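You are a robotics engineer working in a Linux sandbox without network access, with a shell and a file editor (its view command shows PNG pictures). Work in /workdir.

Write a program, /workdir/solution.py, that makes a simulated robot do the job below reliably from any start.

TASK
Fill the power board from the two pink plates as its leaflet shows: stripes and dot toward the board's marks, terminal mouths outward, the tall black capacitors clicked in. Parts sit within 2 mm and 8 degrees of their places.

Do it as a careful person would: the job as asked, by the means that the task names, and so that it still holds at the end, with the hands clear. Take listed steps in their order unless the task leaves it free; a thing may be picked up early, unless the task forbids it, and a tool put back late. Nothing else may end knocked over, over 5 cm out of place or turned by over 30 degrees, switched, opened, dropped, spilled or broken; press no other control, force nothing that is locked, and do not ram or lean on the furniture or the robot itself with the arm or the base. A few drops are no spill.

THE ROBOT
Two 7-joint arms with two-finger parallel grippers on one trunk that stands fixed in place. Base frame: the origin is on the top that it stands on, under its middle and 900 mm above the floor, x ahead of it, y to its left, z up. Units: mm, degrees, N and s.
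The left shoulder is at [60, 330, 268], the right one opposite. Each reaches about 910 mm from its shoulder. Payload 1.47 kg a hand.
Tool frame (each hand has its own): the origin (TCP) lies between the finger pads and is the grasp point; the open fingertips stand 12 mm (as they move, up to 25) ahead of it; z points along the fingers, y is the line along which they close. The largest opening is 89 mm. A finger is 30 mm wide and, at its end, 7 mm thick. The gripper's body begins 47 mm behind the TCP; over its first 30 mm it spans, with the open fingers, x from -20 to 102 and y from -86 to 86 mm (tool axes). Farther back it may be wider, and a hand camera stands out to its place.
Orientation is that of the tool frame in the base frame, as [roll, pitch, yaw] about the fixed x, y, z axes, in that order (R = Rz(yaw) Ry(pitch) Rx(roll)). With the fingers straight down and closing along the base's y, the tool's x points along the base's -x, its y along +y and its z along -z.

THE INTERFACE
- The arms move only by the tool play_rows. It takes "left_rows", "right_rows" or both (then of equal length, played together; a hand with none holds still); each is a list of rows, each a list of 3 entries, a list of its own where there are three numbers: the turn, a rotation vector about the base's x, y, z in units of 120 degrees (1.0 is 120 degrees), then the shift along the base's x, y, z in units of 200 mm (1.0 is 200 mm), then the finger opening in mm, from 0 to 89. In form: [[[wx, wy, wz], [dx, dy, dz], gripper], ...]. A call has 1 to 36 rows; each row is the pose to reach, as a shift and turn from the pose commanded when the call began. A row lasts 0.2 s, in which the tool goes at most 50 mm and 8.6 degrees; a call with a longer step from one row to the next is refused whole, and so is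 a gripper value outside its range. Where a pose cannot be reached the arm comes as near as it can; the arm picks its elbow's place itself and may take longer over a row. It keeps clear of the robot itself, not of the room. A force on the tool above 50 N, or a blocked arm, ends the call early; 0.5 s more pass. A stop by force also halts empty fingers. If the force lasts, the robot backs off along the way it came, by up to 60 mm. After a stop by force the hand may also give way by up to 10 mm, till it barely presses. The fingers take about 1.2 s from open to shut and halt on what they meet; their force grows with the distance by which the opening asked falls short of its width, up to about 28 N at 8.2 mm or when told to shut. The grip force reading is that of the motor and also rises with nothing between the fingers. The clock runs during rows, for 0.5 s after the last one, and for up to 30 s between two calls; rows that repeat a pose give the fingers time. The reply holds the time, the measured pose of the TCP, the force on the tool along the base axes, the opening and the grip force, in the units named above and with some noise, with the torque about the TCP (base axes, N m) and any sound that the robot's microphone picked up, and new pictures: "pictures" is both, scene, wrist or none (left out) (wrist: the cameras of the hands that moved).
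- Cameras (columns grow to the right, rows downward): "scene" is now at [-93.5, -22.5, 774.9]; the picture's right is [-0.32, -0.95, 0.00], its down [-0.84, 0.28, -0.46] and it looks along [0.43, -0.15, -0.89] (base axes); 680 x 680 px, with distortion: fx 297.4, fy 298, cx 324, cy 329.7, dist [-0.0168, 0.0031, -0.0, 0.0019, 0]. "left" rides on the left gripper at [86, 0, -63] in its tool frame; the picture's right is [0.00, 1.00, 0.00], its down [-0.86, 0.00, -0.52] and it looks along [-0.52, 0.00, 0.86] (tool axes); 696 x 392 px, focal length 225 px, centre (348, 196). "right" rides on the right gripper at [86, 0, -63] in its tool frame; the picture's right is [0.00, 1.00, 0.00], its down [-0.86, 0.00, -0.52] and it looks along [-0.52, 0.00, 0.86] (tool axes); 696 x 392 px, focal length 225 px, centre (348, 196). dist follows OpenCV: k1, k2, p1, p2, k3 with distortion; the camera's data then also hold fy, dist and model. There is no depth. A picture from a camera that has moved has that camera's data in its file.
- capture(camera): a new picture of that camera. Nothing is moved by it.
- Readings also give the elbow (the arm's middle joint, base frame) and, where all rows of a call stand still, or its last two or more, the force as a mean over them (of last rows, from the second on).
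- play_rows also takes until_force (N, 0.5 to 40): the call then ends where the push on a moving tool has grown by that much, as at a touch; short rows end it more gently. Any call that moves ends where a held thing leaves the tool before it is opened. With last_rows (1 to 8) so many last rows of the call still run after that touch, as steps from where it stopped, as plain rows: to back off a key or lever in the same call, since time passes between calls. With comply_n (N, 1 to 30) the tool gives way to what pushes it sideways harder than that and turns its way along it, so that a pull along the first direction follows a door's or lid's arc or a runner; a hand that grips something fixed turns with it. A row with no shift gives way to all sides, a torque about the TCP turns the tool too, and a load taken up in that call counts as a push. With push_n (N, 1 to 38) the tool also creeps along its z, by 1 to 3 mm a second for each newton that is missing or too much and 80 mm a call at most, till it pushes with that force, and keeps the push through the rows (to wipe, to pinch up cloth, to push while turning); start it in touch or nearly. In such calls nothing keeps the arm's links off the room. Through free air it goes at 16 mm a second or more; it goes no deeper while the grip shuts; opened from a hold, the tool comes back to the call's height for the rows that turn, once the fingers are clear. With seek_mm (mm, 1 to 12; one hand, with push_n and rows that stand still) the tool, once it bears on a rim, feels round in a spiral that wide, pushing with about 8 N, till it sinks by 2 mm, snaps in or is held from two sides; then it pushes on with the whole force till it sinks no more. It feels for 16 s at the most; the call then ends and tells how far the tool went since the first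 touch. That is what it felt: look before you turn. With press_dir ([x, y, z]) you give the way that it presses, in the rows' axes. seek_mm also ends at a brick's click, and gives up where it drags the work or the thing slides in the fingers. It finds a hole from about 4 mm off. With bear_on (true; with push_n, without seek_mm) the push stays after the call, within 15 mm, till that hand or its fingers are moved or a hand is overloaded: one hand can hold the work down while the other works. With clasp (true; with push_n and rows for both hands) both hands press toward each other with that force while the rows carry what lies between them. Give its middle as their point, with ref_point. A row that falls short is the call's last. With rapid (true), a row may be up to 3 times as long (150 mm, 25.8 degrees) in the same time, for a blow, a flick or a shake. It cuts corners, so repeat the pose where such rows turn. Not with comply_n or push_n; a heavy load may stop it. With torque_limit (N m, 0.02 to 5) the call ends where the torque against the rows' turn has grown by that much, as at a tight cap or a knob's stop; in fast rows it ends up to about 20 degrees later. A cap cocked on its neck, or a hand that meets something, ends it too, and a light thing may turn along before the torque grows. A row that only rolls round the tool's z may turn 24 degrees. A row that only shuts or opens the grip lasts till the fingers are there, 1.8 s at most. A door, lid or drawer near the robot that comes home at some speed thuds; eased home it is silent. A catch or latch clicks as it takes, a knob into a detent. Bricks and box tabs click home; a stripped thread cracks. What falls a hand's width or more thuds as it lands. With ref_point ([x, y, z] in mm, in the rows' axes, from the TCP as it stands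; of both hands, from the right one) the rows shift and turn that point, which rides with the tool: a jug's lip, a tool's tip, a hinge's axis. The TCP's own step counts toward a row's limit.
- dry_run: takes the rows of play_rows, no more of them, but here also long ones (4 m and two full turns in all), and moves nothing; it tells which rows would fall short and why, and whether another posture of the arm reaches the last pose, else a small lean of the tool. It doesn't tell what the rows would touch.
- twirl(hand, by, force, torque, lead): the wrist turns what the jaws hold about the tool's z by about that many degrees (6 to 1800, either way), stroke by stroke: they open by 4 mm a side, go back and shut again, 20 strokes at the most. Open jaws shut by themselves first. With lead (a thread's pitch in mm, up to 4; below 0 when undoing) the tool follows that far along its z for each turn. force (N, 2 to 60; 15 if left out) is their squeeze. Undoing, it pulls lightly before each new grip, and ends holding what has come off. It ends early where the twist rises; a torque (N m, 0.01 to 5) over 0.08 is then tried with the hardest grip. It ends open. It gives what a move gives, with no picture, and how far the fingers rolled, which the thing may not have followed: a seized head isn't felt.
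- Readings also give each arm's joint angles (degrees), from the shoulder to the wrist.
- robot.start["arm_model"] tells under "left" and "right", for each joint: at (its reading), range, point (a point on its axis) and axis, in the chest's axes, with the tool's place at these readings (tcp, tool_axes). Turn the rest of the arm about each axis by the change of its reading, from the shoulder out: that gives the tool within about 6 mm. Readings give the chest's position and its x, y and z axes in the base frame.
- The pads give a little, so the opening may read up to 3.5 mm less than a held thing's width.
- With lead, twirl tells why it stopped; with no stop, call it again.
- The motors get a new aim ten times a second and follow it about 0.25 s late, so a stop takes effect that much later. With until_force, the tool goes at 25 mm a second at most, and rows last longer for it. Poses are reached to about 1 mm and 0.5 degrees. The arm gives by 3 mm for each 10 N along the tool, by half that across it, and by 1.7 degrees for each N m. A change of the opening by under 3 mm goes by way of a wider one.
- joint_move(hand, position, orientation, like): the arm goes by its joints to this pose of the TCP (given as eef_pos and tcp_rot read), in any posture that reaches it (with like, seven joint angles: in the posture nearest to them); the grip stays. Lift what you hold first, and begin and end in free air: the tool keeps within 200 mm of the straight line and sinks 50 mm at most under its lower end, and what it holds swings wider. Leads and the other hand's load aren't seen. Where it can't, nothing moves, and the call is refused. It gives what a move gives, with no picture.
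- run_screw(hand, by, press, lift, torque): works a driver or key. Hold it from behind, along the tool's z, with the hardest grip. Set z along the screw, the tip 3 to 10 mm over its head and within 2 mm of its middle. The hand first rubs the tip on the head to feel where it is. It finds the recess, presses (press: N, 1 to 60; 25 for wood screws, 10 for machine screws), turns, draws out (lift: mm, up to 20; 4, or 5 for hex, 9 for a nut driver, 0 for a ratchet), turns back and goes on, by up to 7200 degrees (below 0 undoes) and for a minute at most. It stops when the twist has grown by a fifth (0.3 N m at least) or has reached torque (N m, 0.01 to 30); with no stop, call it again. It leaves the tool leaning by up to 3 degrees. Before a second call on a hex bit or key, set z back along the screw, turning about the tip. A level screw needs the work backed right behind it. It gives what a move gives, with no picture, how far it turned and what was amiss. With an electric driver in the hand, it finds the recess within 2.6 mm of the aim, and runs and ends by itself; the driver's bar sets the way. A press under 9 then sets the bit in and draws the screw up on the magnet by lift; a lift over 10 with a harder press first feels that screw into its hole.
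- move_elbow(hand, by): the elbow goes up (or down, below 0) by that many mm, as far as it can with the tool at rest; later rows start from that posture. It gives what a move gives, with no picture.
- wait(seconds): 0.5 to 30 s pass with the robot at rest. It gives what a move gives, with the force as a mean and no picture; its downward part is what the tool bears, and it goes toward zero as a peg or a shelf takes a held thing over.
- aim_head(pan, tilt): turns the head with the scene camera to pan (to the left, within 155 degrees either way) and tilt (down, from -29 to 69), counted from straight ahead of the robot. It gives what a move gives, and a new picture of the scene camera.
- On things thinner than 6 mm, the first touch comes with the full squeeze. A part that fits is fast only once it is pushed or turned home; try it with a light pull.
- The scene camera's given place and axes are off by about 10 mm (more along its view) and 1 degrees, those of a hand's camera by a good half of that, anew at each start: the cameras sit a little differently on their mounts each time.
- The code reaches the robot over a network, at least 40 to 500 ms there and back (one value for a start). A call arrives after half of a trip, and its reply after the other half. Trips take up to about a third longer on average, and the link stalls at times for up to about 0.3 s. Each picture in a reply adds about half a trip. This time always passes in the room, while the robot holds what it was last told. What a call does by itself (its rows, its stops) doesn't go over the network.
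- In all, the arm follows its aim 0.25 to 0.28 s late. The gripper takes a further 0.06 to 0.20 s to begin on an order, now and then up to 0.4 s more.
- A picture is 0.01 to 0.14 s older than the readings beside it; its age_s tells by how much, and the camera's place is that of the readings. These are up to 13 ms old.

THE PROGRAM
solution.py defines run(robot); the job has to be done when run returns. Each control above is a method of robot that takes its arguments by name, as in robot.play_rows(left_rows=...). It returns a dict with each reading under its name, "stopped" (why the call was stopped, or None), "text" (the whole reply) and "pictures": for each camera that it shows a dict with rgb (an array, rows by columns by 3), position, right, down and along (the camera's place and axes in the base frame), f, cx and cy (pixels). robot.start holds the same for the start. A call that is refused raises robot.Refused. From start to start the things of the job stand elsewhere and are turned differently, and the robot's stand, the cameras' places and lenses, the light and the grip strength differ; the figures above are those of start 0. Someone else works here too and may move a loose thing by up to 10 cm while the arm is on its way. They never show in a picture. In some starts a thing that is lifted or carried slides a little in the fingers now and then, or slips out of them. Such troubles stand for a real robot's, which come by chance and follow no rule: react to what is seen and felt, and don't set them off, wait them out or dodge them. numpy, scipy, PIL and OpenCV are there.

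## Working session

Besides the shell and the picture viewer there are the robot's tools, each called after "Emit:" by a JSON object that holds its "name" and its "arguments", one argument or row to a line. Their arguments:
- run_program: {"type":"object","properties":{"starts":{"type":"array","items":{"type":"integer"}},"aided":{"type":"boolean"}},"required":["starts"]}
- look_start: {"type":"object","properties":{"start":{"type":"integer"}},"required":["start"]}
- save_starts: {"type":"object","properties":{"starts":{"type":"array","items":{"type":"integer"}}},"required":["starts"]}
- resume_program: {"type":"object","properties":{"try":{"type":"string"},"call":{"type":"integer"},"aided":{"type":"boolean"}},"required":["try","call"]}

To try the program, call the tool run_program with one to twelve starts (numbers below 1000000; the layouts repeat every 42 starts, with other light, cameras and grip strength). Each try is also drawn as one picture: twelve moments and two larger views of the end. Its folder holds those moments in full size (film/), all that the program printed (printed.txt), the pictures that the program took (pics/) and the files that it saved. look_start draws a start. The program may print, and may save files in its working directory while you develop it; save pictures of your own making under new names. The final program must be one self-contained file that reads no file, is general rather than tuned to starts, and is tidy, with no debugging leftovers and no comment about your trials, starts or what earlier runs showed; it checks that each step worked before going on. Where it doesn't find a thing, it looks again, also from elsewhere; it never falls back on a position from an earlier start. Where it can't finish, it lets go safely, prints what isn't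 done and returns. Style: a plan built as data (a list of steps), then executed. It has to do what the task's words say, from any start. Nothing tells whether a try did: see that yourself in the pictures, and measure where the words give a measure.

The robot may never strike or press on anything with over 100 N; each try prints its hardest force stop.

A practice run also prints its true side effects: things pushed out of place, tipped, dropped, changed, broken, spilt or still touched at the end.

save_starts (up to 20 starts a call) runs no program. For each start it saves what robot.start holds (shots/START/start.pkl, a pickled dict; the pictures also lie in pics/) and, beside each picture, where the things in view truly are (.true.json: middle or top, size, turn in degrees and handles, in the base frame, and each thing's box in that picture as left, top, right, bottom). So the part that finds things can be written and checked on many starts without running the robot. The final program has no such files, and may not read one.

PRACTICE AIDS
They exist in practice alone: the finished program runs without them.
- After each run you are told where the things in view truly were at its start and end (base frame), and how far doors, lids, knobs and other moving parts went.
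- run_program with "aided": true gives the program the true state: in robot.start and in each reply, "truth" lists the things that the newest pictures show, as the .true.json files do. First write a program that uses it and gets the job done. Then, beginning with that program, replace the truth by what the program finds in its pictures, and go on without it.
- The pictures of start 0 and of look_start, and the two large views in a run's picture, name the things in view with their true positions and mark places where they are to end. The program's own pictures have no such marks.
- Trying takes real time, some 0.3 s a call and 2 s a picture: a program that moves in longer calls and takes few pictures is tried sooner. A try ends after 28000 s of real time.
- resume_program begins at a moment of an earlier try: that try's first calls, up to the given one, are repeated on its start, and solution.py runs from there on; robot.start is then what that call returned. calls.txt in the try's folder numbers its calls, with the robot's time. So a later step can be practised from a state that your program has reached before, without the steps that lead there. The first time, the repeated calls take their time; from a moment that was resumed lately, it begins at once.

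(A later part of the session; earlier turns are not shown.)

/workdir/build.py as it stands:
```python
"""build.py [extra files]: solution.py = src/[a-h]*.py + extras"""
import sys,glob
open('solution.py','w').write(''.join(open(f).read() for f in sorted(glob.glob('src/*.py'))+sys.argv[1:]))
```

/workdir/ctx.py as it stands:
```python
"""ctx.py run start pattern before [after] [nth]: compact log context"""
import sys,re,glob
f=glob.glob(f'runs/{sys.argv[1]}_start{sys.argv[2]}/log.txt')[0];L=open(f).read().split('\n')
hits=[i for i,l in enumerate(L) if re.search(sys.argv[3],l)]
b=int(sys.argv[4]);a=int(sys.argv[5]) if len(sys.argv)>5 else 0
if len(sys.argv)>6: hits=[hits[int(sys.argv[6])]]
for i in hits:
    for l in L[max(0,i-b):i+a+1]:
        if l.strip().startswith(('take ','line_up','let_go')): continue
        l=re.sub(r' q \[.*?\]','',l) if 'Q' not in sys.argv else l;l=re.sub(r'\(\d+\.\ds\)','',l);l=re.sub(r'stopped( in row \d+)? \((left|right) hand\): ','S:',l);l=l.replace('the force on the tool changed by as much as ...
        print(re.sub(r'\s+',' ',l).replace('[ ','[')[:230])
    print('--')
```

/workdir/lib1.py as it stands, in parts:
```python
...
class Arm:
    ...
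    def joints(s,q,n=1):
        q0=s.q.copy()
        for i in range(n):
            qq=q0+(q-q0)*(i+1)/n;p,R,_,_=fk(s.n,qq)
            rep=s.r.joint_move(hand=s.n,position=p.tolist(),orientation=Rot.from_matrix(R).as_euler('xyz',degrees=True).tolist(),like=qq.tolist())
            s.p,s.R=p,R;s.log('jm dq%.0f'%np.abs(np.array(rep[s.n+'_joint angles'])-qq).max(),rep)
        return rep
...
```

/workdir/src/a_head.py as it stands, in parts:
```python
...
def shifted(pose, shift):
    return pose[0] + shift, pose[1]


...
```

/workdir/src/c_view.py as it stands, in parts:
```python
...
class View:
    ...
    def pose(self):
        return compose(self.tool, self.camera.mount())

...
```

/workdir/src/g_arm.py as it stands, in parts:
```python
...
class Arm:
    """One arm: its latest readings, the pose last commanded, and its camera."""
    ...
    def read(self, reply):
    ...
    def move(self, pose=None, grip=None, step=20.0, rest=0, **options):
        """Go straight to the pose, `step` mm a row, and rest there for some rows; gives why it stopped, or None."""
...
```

View /workdir/v/a.png

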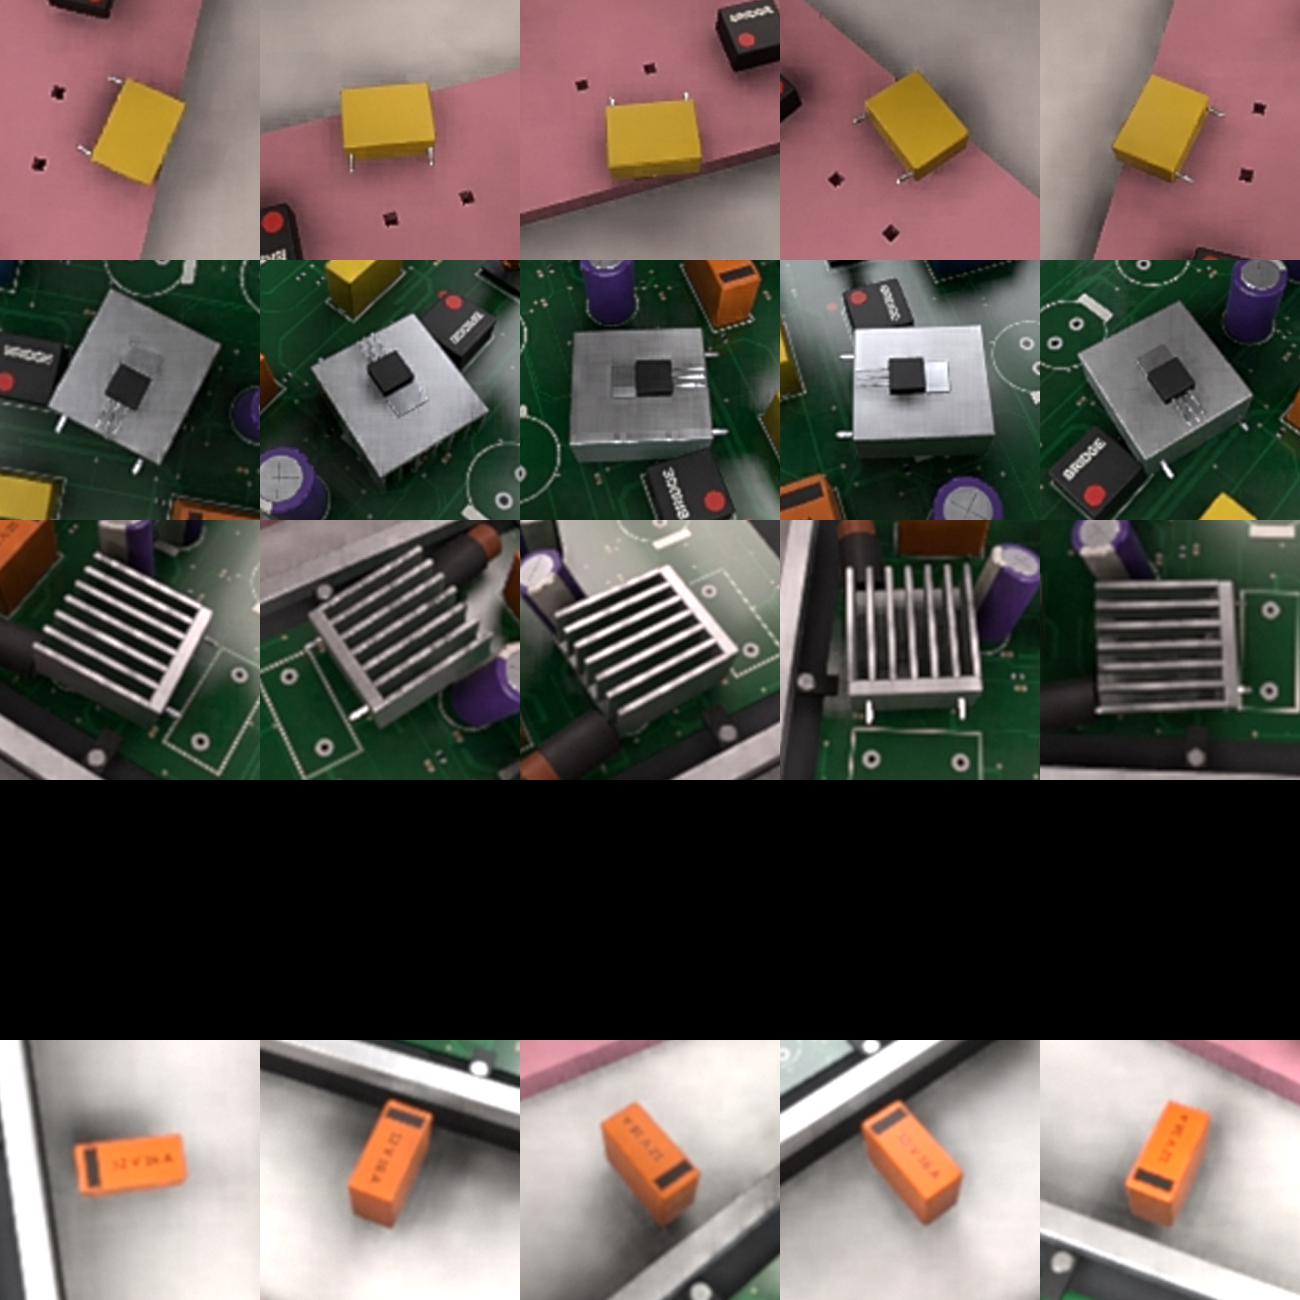

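```bash
cd /workdir
python3 ctx.py 013 134 'TROUBLE mains' 5 0 0 Q; python3 ctx.py 013 136 'TROUBLE regul' 7 0 0 Q;  python3 ctx.py 013 132 'TROUBLE regul' 16 0 0 Q; python3 ctx.py 013 134 'TROUBLE regul' 14 0 0 Q; grep -h "out of reach" runs/013*/log.txt | cut -c1-250
```

```text
 insert height 0.60 
 . l 186.5 [262.8 -147.9 49.7] q [66 24 2 118 -3 38 -23] F [-0.2 -0.3 -0. ] g 22.1 0.1 
 . l 187.6 [264.3 -140.9 54.5] q [66 23 2 118 -4 40 -23] F [0.4 0.4 0.8] g 22.1 0.0 
 . l 189.1 [264.6 -139.8 103. ] q [65 17 2 117 -3 46 -24] F [-0.1 -0.3 -0.7] g 22.1 0.1 
!! glide Trouble the left arm did not arrive (it fell short)
#### TROUBLE mains terminal go: the left arm did not arrive (it fell short)
--
 . l 592.6 [343.9 -296.2 65.7] q [72 50 -4 73 -14 53 -106] F [0.7 0.4 1.2] g 34.9 28.1 S:force 
 . l 609.8 [342. -293.9 64.3] q [72 48 -3 76 -16 51 -103] F [-0.7 -0.5 7.4] g 34.9 28.3 {'the left tool went since the first touch': [-1.9, 2.6, -1.1]}
 insert height 0.91 
 . l 611.8 [341.9 -293.9 64.3] q [72 48 -3 76 -16 51 -103] F [0.2 -0.4 0.3] g 43.0 0.0 
 . l 612.9 [345.6 -288.8 68.8] q [71 48 -3 76 -16 51 -103] F [0.2 -0.3 -0.5] g 43.0 0.0 
 . l 614.3 [345.9 -289.1 118.5] q [71 44 -2 74 -16 57 -104] F [1.1 -0.2 0.4] g 43.0 0.1 
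!! glide Trouble the left arm did not arrive (it fell short)
#### TROUBLE regulator go: the left arm did not arrive (it fell short)
--
 . l 594.0 [385. 33.3 115.3] q [134 8 -89 140 -2 33 -126] F [-0.1 0.1 0.4] g 43.0 0.1 
 VIEW 106 
 fit_part regulator share 0.83 moved [-0.07 -0.32 -0. 0. -0. 0.15] 
 . l 596.9 [385.5 33.9 65.1] q [109 17 -62 141 12 25 -134] F [0.4 -0.2 -0.3] g 43.0 0.0 
 . l 598.3 [384.6 33. 55.1] q [106 18 -58 141 14 23 -136] F [-0.3 -0.3 0.4] g 43.0 0.0 
 . l 600.0 [384.5 33.1 55.2] q [106 18 -59 141 14 23 -136] F [-0.2 0.1 0.2] g 34.8 27.9 
 VIEW 107 
 fit_part regulator share 0.81 moved [0.08 -0.57 -0.13 0.01 -0.13 0.61] 
 measure_held [0.52 0.47 0.07 0.09 -0.2 -0.69] 
 . l 601.8 [384.9 32.9 66.3] q [109 16 -62 141 11 25 -134] F [-0.6 0.6 0.4] g 34.8 28.0 
 . l 603.3 [383.3 33.5 114.5] q [135 7 -90 140 -4 33 -124] F [-1.2 -0.8 0.6] g 34.8 27.9 
 VIEW 108 
 fit_part regulator share 0.94 moved [0.13 0.63 0.12 0.69 -0.09 -0.46] 
 measure_held [0.39 0.44 0.02 0.27 -0.89 -0.27] 
!! travel NoWay the left arm has no free way
#### TROUBLE regulator line: the left arm has no free way
--
 measure_held [0.9 0.16 1.02 0.1 -0.2 -0.38] 
 . l 622.7 [382.7 24. 64.2] q [51 11 -8 134 3 36 -133] F [-1.1 -0.6 -0.5] g 34.9 28.0 
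 . l 624.3 [382.9 23.2 113.3] q [51 5 -8 131 1 44 -132] F [0.1 -0.1 -0.7] g 34.9 27.3 
 VIEW 111 
 fit_part regulator share 0.88 moved [0.21 1.23 -0.01 1.1 -0.11 -0.54] 
 measure_held [0.45 0.04 1.04 0.21 -1.3 0.15] 
 . l 626.3 [277.7 123.8 170.4] q [44 -30 -1 155 0 55 -132] F [0.1 0.2 0.1] g 34.9 28.3 
 . l 628.5 [393.2 -111.1 227. ] q [52 16 0 96 2 68 -126] F [0.1 -0.7 -0.4] g 34.9 27.5 
 . l 630.6 [374.1 -304.5 120.8] q [64 62 -1 39 2 80 -119] F [-0.3 1. -0.5] g 34.9 27.8 
 VIEW 112 
 track_board [325.39 -220.38 18.99 -92.09] 
 fit_part regulator share 0.32 moved [-0.45 2.58 -0.06 4.37 -0.12 1.02] 
!! measure_held Trouble the regulator is not seen in the fingers
#### TROUBLE regulator line: the regulator is not seen in the fingers
--
```

```bash
cd /workdir && grep -A12 -m2 "held from two sides" runs/010_start0/printed.txt | cut -c1-420 | head -30; python3 ctx.py 013 134 'TROUBLE mains' 12 0 0 | head -7; cat > seeks.py <<'E'
import re,glob,sys,numpy as np
n=0;m=0
for f in sorted(glob.glob(f'runs/{sys.argv[1]}*/log.txt')):
    L=open(f).read().split('\n');kind=''
    for i,l in enumerate(L):
        if '== ' in l: kind=l.split('== ')[1].split(' at ')[0]
        if 'line_up' in l and '!!' not in l: n+=1
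        if 'since the first touch' in l:
            m+=1;t0=float(L[i-1].split()[2]);t1=float(l.split()[2])
            st=re.search(r'hand\): ([^{;]*)',l)
            h=re.search(r'height (\S+)',L[i+1])
            print(f[-11:-8],kind[:9].ljust(9),'%4.1fs'%(t1-t0),re.search(r"touch': (\[.*?\])",l)[1],st[1][:22] if st else 'TIMEOUT',h and h[1],'snap' if 'snap' in l else '')
print(n,m)
E
python3 seeks.py 013 | awk '{printf "%s%s",$0,(NR%2?"   ||  ":"\n")}'
```

```text
    l 101.7 [ 297.1 -128.    48.6] q [ 62  24   1 118  -1  39 -39] F [-0.5  0.2  7.2] g 10.8 27.7 stopped in row 4 (left hand): it sank and bears again, or is held from two sides; the comm {'the left tool went since the first touch': [-2.0, 1.6, -5.7]}
time: 101.7
left_eef_pos: [297.1, -128.0, 48.6]
left_tcp_rot: [-180.0, 0.3, -102.0]
left_wrist_force: [-0.3, -1.0, 1.3]
left_mean force: [-0.5, 0.25, 7.2]
left_moment: [-0.04, 0.02, -0.02]
left_grip_width: 10.8
left_finger_force: 27.7
left_joint angles: [62.0, 23.8, 0.6, 117.6, -0.6, 38.8, -38.8]
left_elbow: [136.2, 182.9, 516.4]
right_eef_pos: [209.8, -589.8, 260.5]
right_tcp_rot: [-179.9, 0.1, 1
--
    l 111.4 [ 296.9 -128.4   48.7] q [ 62  24   1 117  -2  39 -38] F [-0.4  0.9  6.7] g 10.8 28.7 stopped in row 4 (left hand): it sank and bears again, or is held from two sides; the comm {'the left tool went since the first touch': [-1.4, -1.0, -5.6]}
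time: 111.4
left_eef_pos: [296.9, -128.4, 48.7]
left_tcp_rot: [-179.8, 0.6, -102.1]
left_wrist_force: [1.0, 0.4, 1.6]
left_mean force: [-0.4, 0.89, 6.72]
left_moment: [0.05, 0.01, 0.05]
left_grip_width: 10.8
left_finger_force: 28.7
left_joint angles: [61.8, 23.9, 1.1, 117.4, -1.5, 39.1, -38.1]
left_elbow: [137.3, 182.5, 518.9]
right_eef_pos: [209.8, -589.8, 260.5]
right_tcp_rot: [-179.9, 0.1, 120.
 track_board [327.1 -223.92 19.29 -91.67] 
 fit_part mains terminal share 0.94 moved [-0.14 0.04 0. 0.03 0.54 0.21] 
 measure_held [-0.91 -0.16 0.76 -0.12 0.84 0.21] 
 . l 165.2 [264.7 -153.4 57.8] F [0.1 -0.5 0.9] g 14.1 28.1 
 . l 166.8 [264.7 -153.3 54.7] F [-0.2 -0.1 -0.1] g 14.1 28.2 S:force 
 . l 184.5 [262.8 -147.8 49.7] F [0.4 0.1 7.6] g 14.1 27.7 {'the left tool went since the first touch': [-2.0, 5.4, -0.1]}
 insert height 0.60 
130 fuse hold  5.4s [-1.4, -0.4, -5.8] it sank and bears agai None    ||  130 filter ca  9.3s [-2.8, 1.7, -0.1] it sank and bears agai 0.56 
131 film capa  4.9s [-0.6, 2.4, -5.5] it sank and bears agai 0.41    ||  131 output re 17.1s [-1.1, 0.9, 0.0] TIMEOUT None 
131 ring chok  4.9s [-0.5, 2.5, -5.5] it sank and bears agai 0.51    ||  132 film capa  5.1s [0.9, 2.4, -5.5] it sank and bears agai 0.69 
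132 bridge re  5.1s [-0.3, 2.0, -5.4] it sank and bears agai 0.38    ||  132 output re  3.4s [-0.6, 0.3, -5.5] it sank and bears agai 0.71 
132 filter ca  3.8s [0.6, 1.1, -5.4] it sank and bears agai 0.51    ||  133 fuse hold  8.7s [-2.3, 1.9, -0.1] it sank and bears agai -0.17 
133 filter ca  6.4s [0.1, 0.0, -5.2] it sank and bears agai 0.49    ||  133 transform 17.2s [0.9, 2.3, -5.6] TIMEOUT None 
133 ring chok  5.0s [-1.4, 1.1, -5.4] it sank and bears agai None    ||  134 mains ter 17.7s [-2.0, 5.4, -0.1] TIMEOUT 0.60 
134 output re  5.0s [-1.6, 0.7, -5.5] it sank and bears agai 0.61    ||  134 transform  5.2s [0.3, 1.1, -5.5] it sank and bears agai 0.55 
134 snap-in c  2.2s [-0.2, 0.0, -0.8] it sank and bears agai 0.48 snap   ||  135 output te  3.4s [-0.3, 1.4, -5.5] it sank and bears agai 0.12 
135 output re  5.8s [-0.2, 2.7, -5.5] it sank and bears agai 0.21    ||  135 fuse hold  4.0s [1.0, 0.0, -5.6] it sank and bears agai 1.39 
135 filter ca  3.5s [0.3, 0.9, -5.6] it sank and bears agai 0.43    ||  135 snap-in c  3.0s [0.7, 0.1, -5.5] it sank and bears agai 0.49 snap
136 film capa  5.1s [1.0, 2.2, -5.5] it sank and bears agai 0.31    ||  136 bridge re 17.9s [-0.8, 0.9, -5.5] it sank and bears agai 0.79 
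136 mains ter  7.9s [-0.5, 3.5, -5.3] it sank and bears agai 0.25    ||  136 output te  2.9s [0.1, -0.7, -5.4] it sank and bears agai 0.70 
136 output re  3.3s [-0.7, 0.2, -5.6] it sank and bears agai 0.59    ||  136 filter ca  3.2s [-0.3, 1.1, -5.3] it sank and bears agai 0.71 
136 ring chok  5.1s [0.3, 3.3, -5.5] it sank and bears agai 0.50    ||  136 regulator 17.2s [-1.9, 2.6, -1.1] TIMEOUT 0.91 
137 film capa 10.6s [-0.5, 2.2, 0.0] it sank and bears agai 0.61    ||  137 bridge re  3.4s [0.4, 0.7, -5.4] it sank and bears agai 0.39 
137 output te 16.8s [-1.1, 0.9, -5.4] it sank and bears agai 0.32    ||  137 filter ca 16.7s [-0.9, 0.4, -5.5] it sank and bears agai 0.40 
121 34   ||  
```

```bash
cd /workdir
grep -n "184.5\|186.5" runs/013_start134/calls.txt; cat > exp5.py <<'E'
def run(robot):
    a=Arm(robot,'left');a.grip=0
    print(robot.start['text'][-420:].replace('\n',' | '));print(a.pose[0],a.force)
    ang=Rotation.from_matrix(a.pose[1]).as_euler('xyz',degrees=True)
    try:
        a.read(robot.joint_move(hand='left',position=a.pose[0].tolist(),orientation=ang.tolist(),like=a.joints.tolist()));a.aim=a.pose
        print('jm',a.reply['time'],a.pose[0],a.force,a.reply['stopped'])
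    except robot.Refused as e: print('refused',e)
    a.move(grip=22,rest=1);print(a.pose[0],a.force)
    a.move(shifted(a.aim,Z*11),step=6);print(a.pose[0],a.force)
E
python3 build.py exp5.py
```

```text
103:103 184.5 s play_rows
104:104 186.5 s play_rows
```

Emit:
{"name": "resume_program", "arguments": {
  "try": "013_start134",
  "call": 103,
  "aided": true
}}

```text
start 134: the program ran to its end; ended at 183 s after 3 calls; force stops 0; side effects: none; picture: runs/014_start134/film.png
truly, at the start (base frame, mm): solder pallet middle [327.0, -224.0, 12.0], turned -92.0 degrees; potted transformer middle [376.0, 96.0, 25.0], turned 5.0 degrees; finned regulator middle [380.0, 24.0, 27.0], turned -85.0 degrees; ring choke middle [322.0, 91.0, 24.0], turned -85.0 degrees; bridge rectifier middle [329.0, 19.0, 14.0], turned 5.0 degrees; film capacitor middle [276.0, 86.0, 18.0], turned -85.0 degrees; film capacitor middle [283.0, 15.0, 18.0], turned 5.0 degrees; mains terminal middle [234.0, 44.0, 18.0], turned -85.0 degrees; filter capacitor middle [316.0, -413.0, 21.0], turned -91.0 degrees; filter capacitor middle [315.0, -461.0, 21.0], turned 89.0 degrees; filter capacitor middle [315.0, -509.0, 21.0], turned 179.0 degrees; upright fuse holder middle [221.0, -508.0, 21.0], turned -1.0 degrees; output relay middle [268.0, -423.0, 19.0], turned 89.0 degrees; output relay middle [267.0, -493.0, 19.0], turned -91.0 degrees; output terminal middle [222.0, -412.0, 18.0], turned -91.0 degrees; output terminal middle [221.0, -460.0, 18.0], turned 89.0 degrees
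truly, at the end (base frame, mm): solder pallet middle [325.0, -224.0, 12.0], turned -91.0 degrees; potted transformer middle [376.0, 96.0, 25.0], turned 5.0 degrees; finned regulator middle [380.0, 24.0, 27.0], turned -85.0 degrees; ring choke middle [322.0, 91.0, 24.0], turned -85.0 degrees; bridge rectifier middle [334.0, -182.0, 21.0], turned -91.0 degrees; film capacitor middle [298.0, -183.0, 25.0], turned -92.0 degrees; film capacitor middle [299.0, -139.0, 25.0], turned -91.0 degrees; mains terminal middle [263.0, -152.0, 25.0], turned -91.0 degrees; filter capacitor middle [316.0, -413.0, 21.0], turned -91.0 degrees; filter capacitor middle [315.0, -461.0, 21.0], turned 89.0 degrees; filter capacitor middle [315.0, -509.0, 21.0], turned 179.0 degrees; upright fuse holder middle [221.0, -508.0, 21.0], turned -1.0 degrees; output relay middle [268.0, -423.0, 19.0], turned 89.0 degrees; output relay middle [267.0, -493.0, 19.0], turned -91.0 degrees; output terminal middle [222.0, -412.0, 18.0], turned -91.0 degrees; output terminal middle [221.0, -460.0, 18.0], turned 89.0 degrees
01, 0.02, 0.02] | right_grip_width: 88.9 | right_finger_force: 0.1 | right_joint angles: [-146.6, -21.9, 69.1, 117.9, -158.5, -71.4, -26.1] | right_elbow: [165.4, -319.9, 544.3] | left joints allow a turn about the tool's z of: [190.0, -240.0] | the left tool went since the first touch: [-1.2, 2.1, 0.0] | chest position: [0.1, 0.0, 268.0] | chest axes: [[1.0, 0.0, 0.0], [0.0, 1.0, 0.0], [0.0, 0.0, 1.0]] | head pan, tilt: [-23.2, 60.5]
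[ 263.6 -150.9   48.9] [-0.04  0.04  7.46]
jm 180.7 [ 263.5 -150.9   49. ] [ 0.  -0.8  0.9] None
[ 263.5 -151.    49. ] [-0.03 -0.08  0.14]
[ 263.3 -150.5   60. ] [ 0.2  0.2 -0.3]
```

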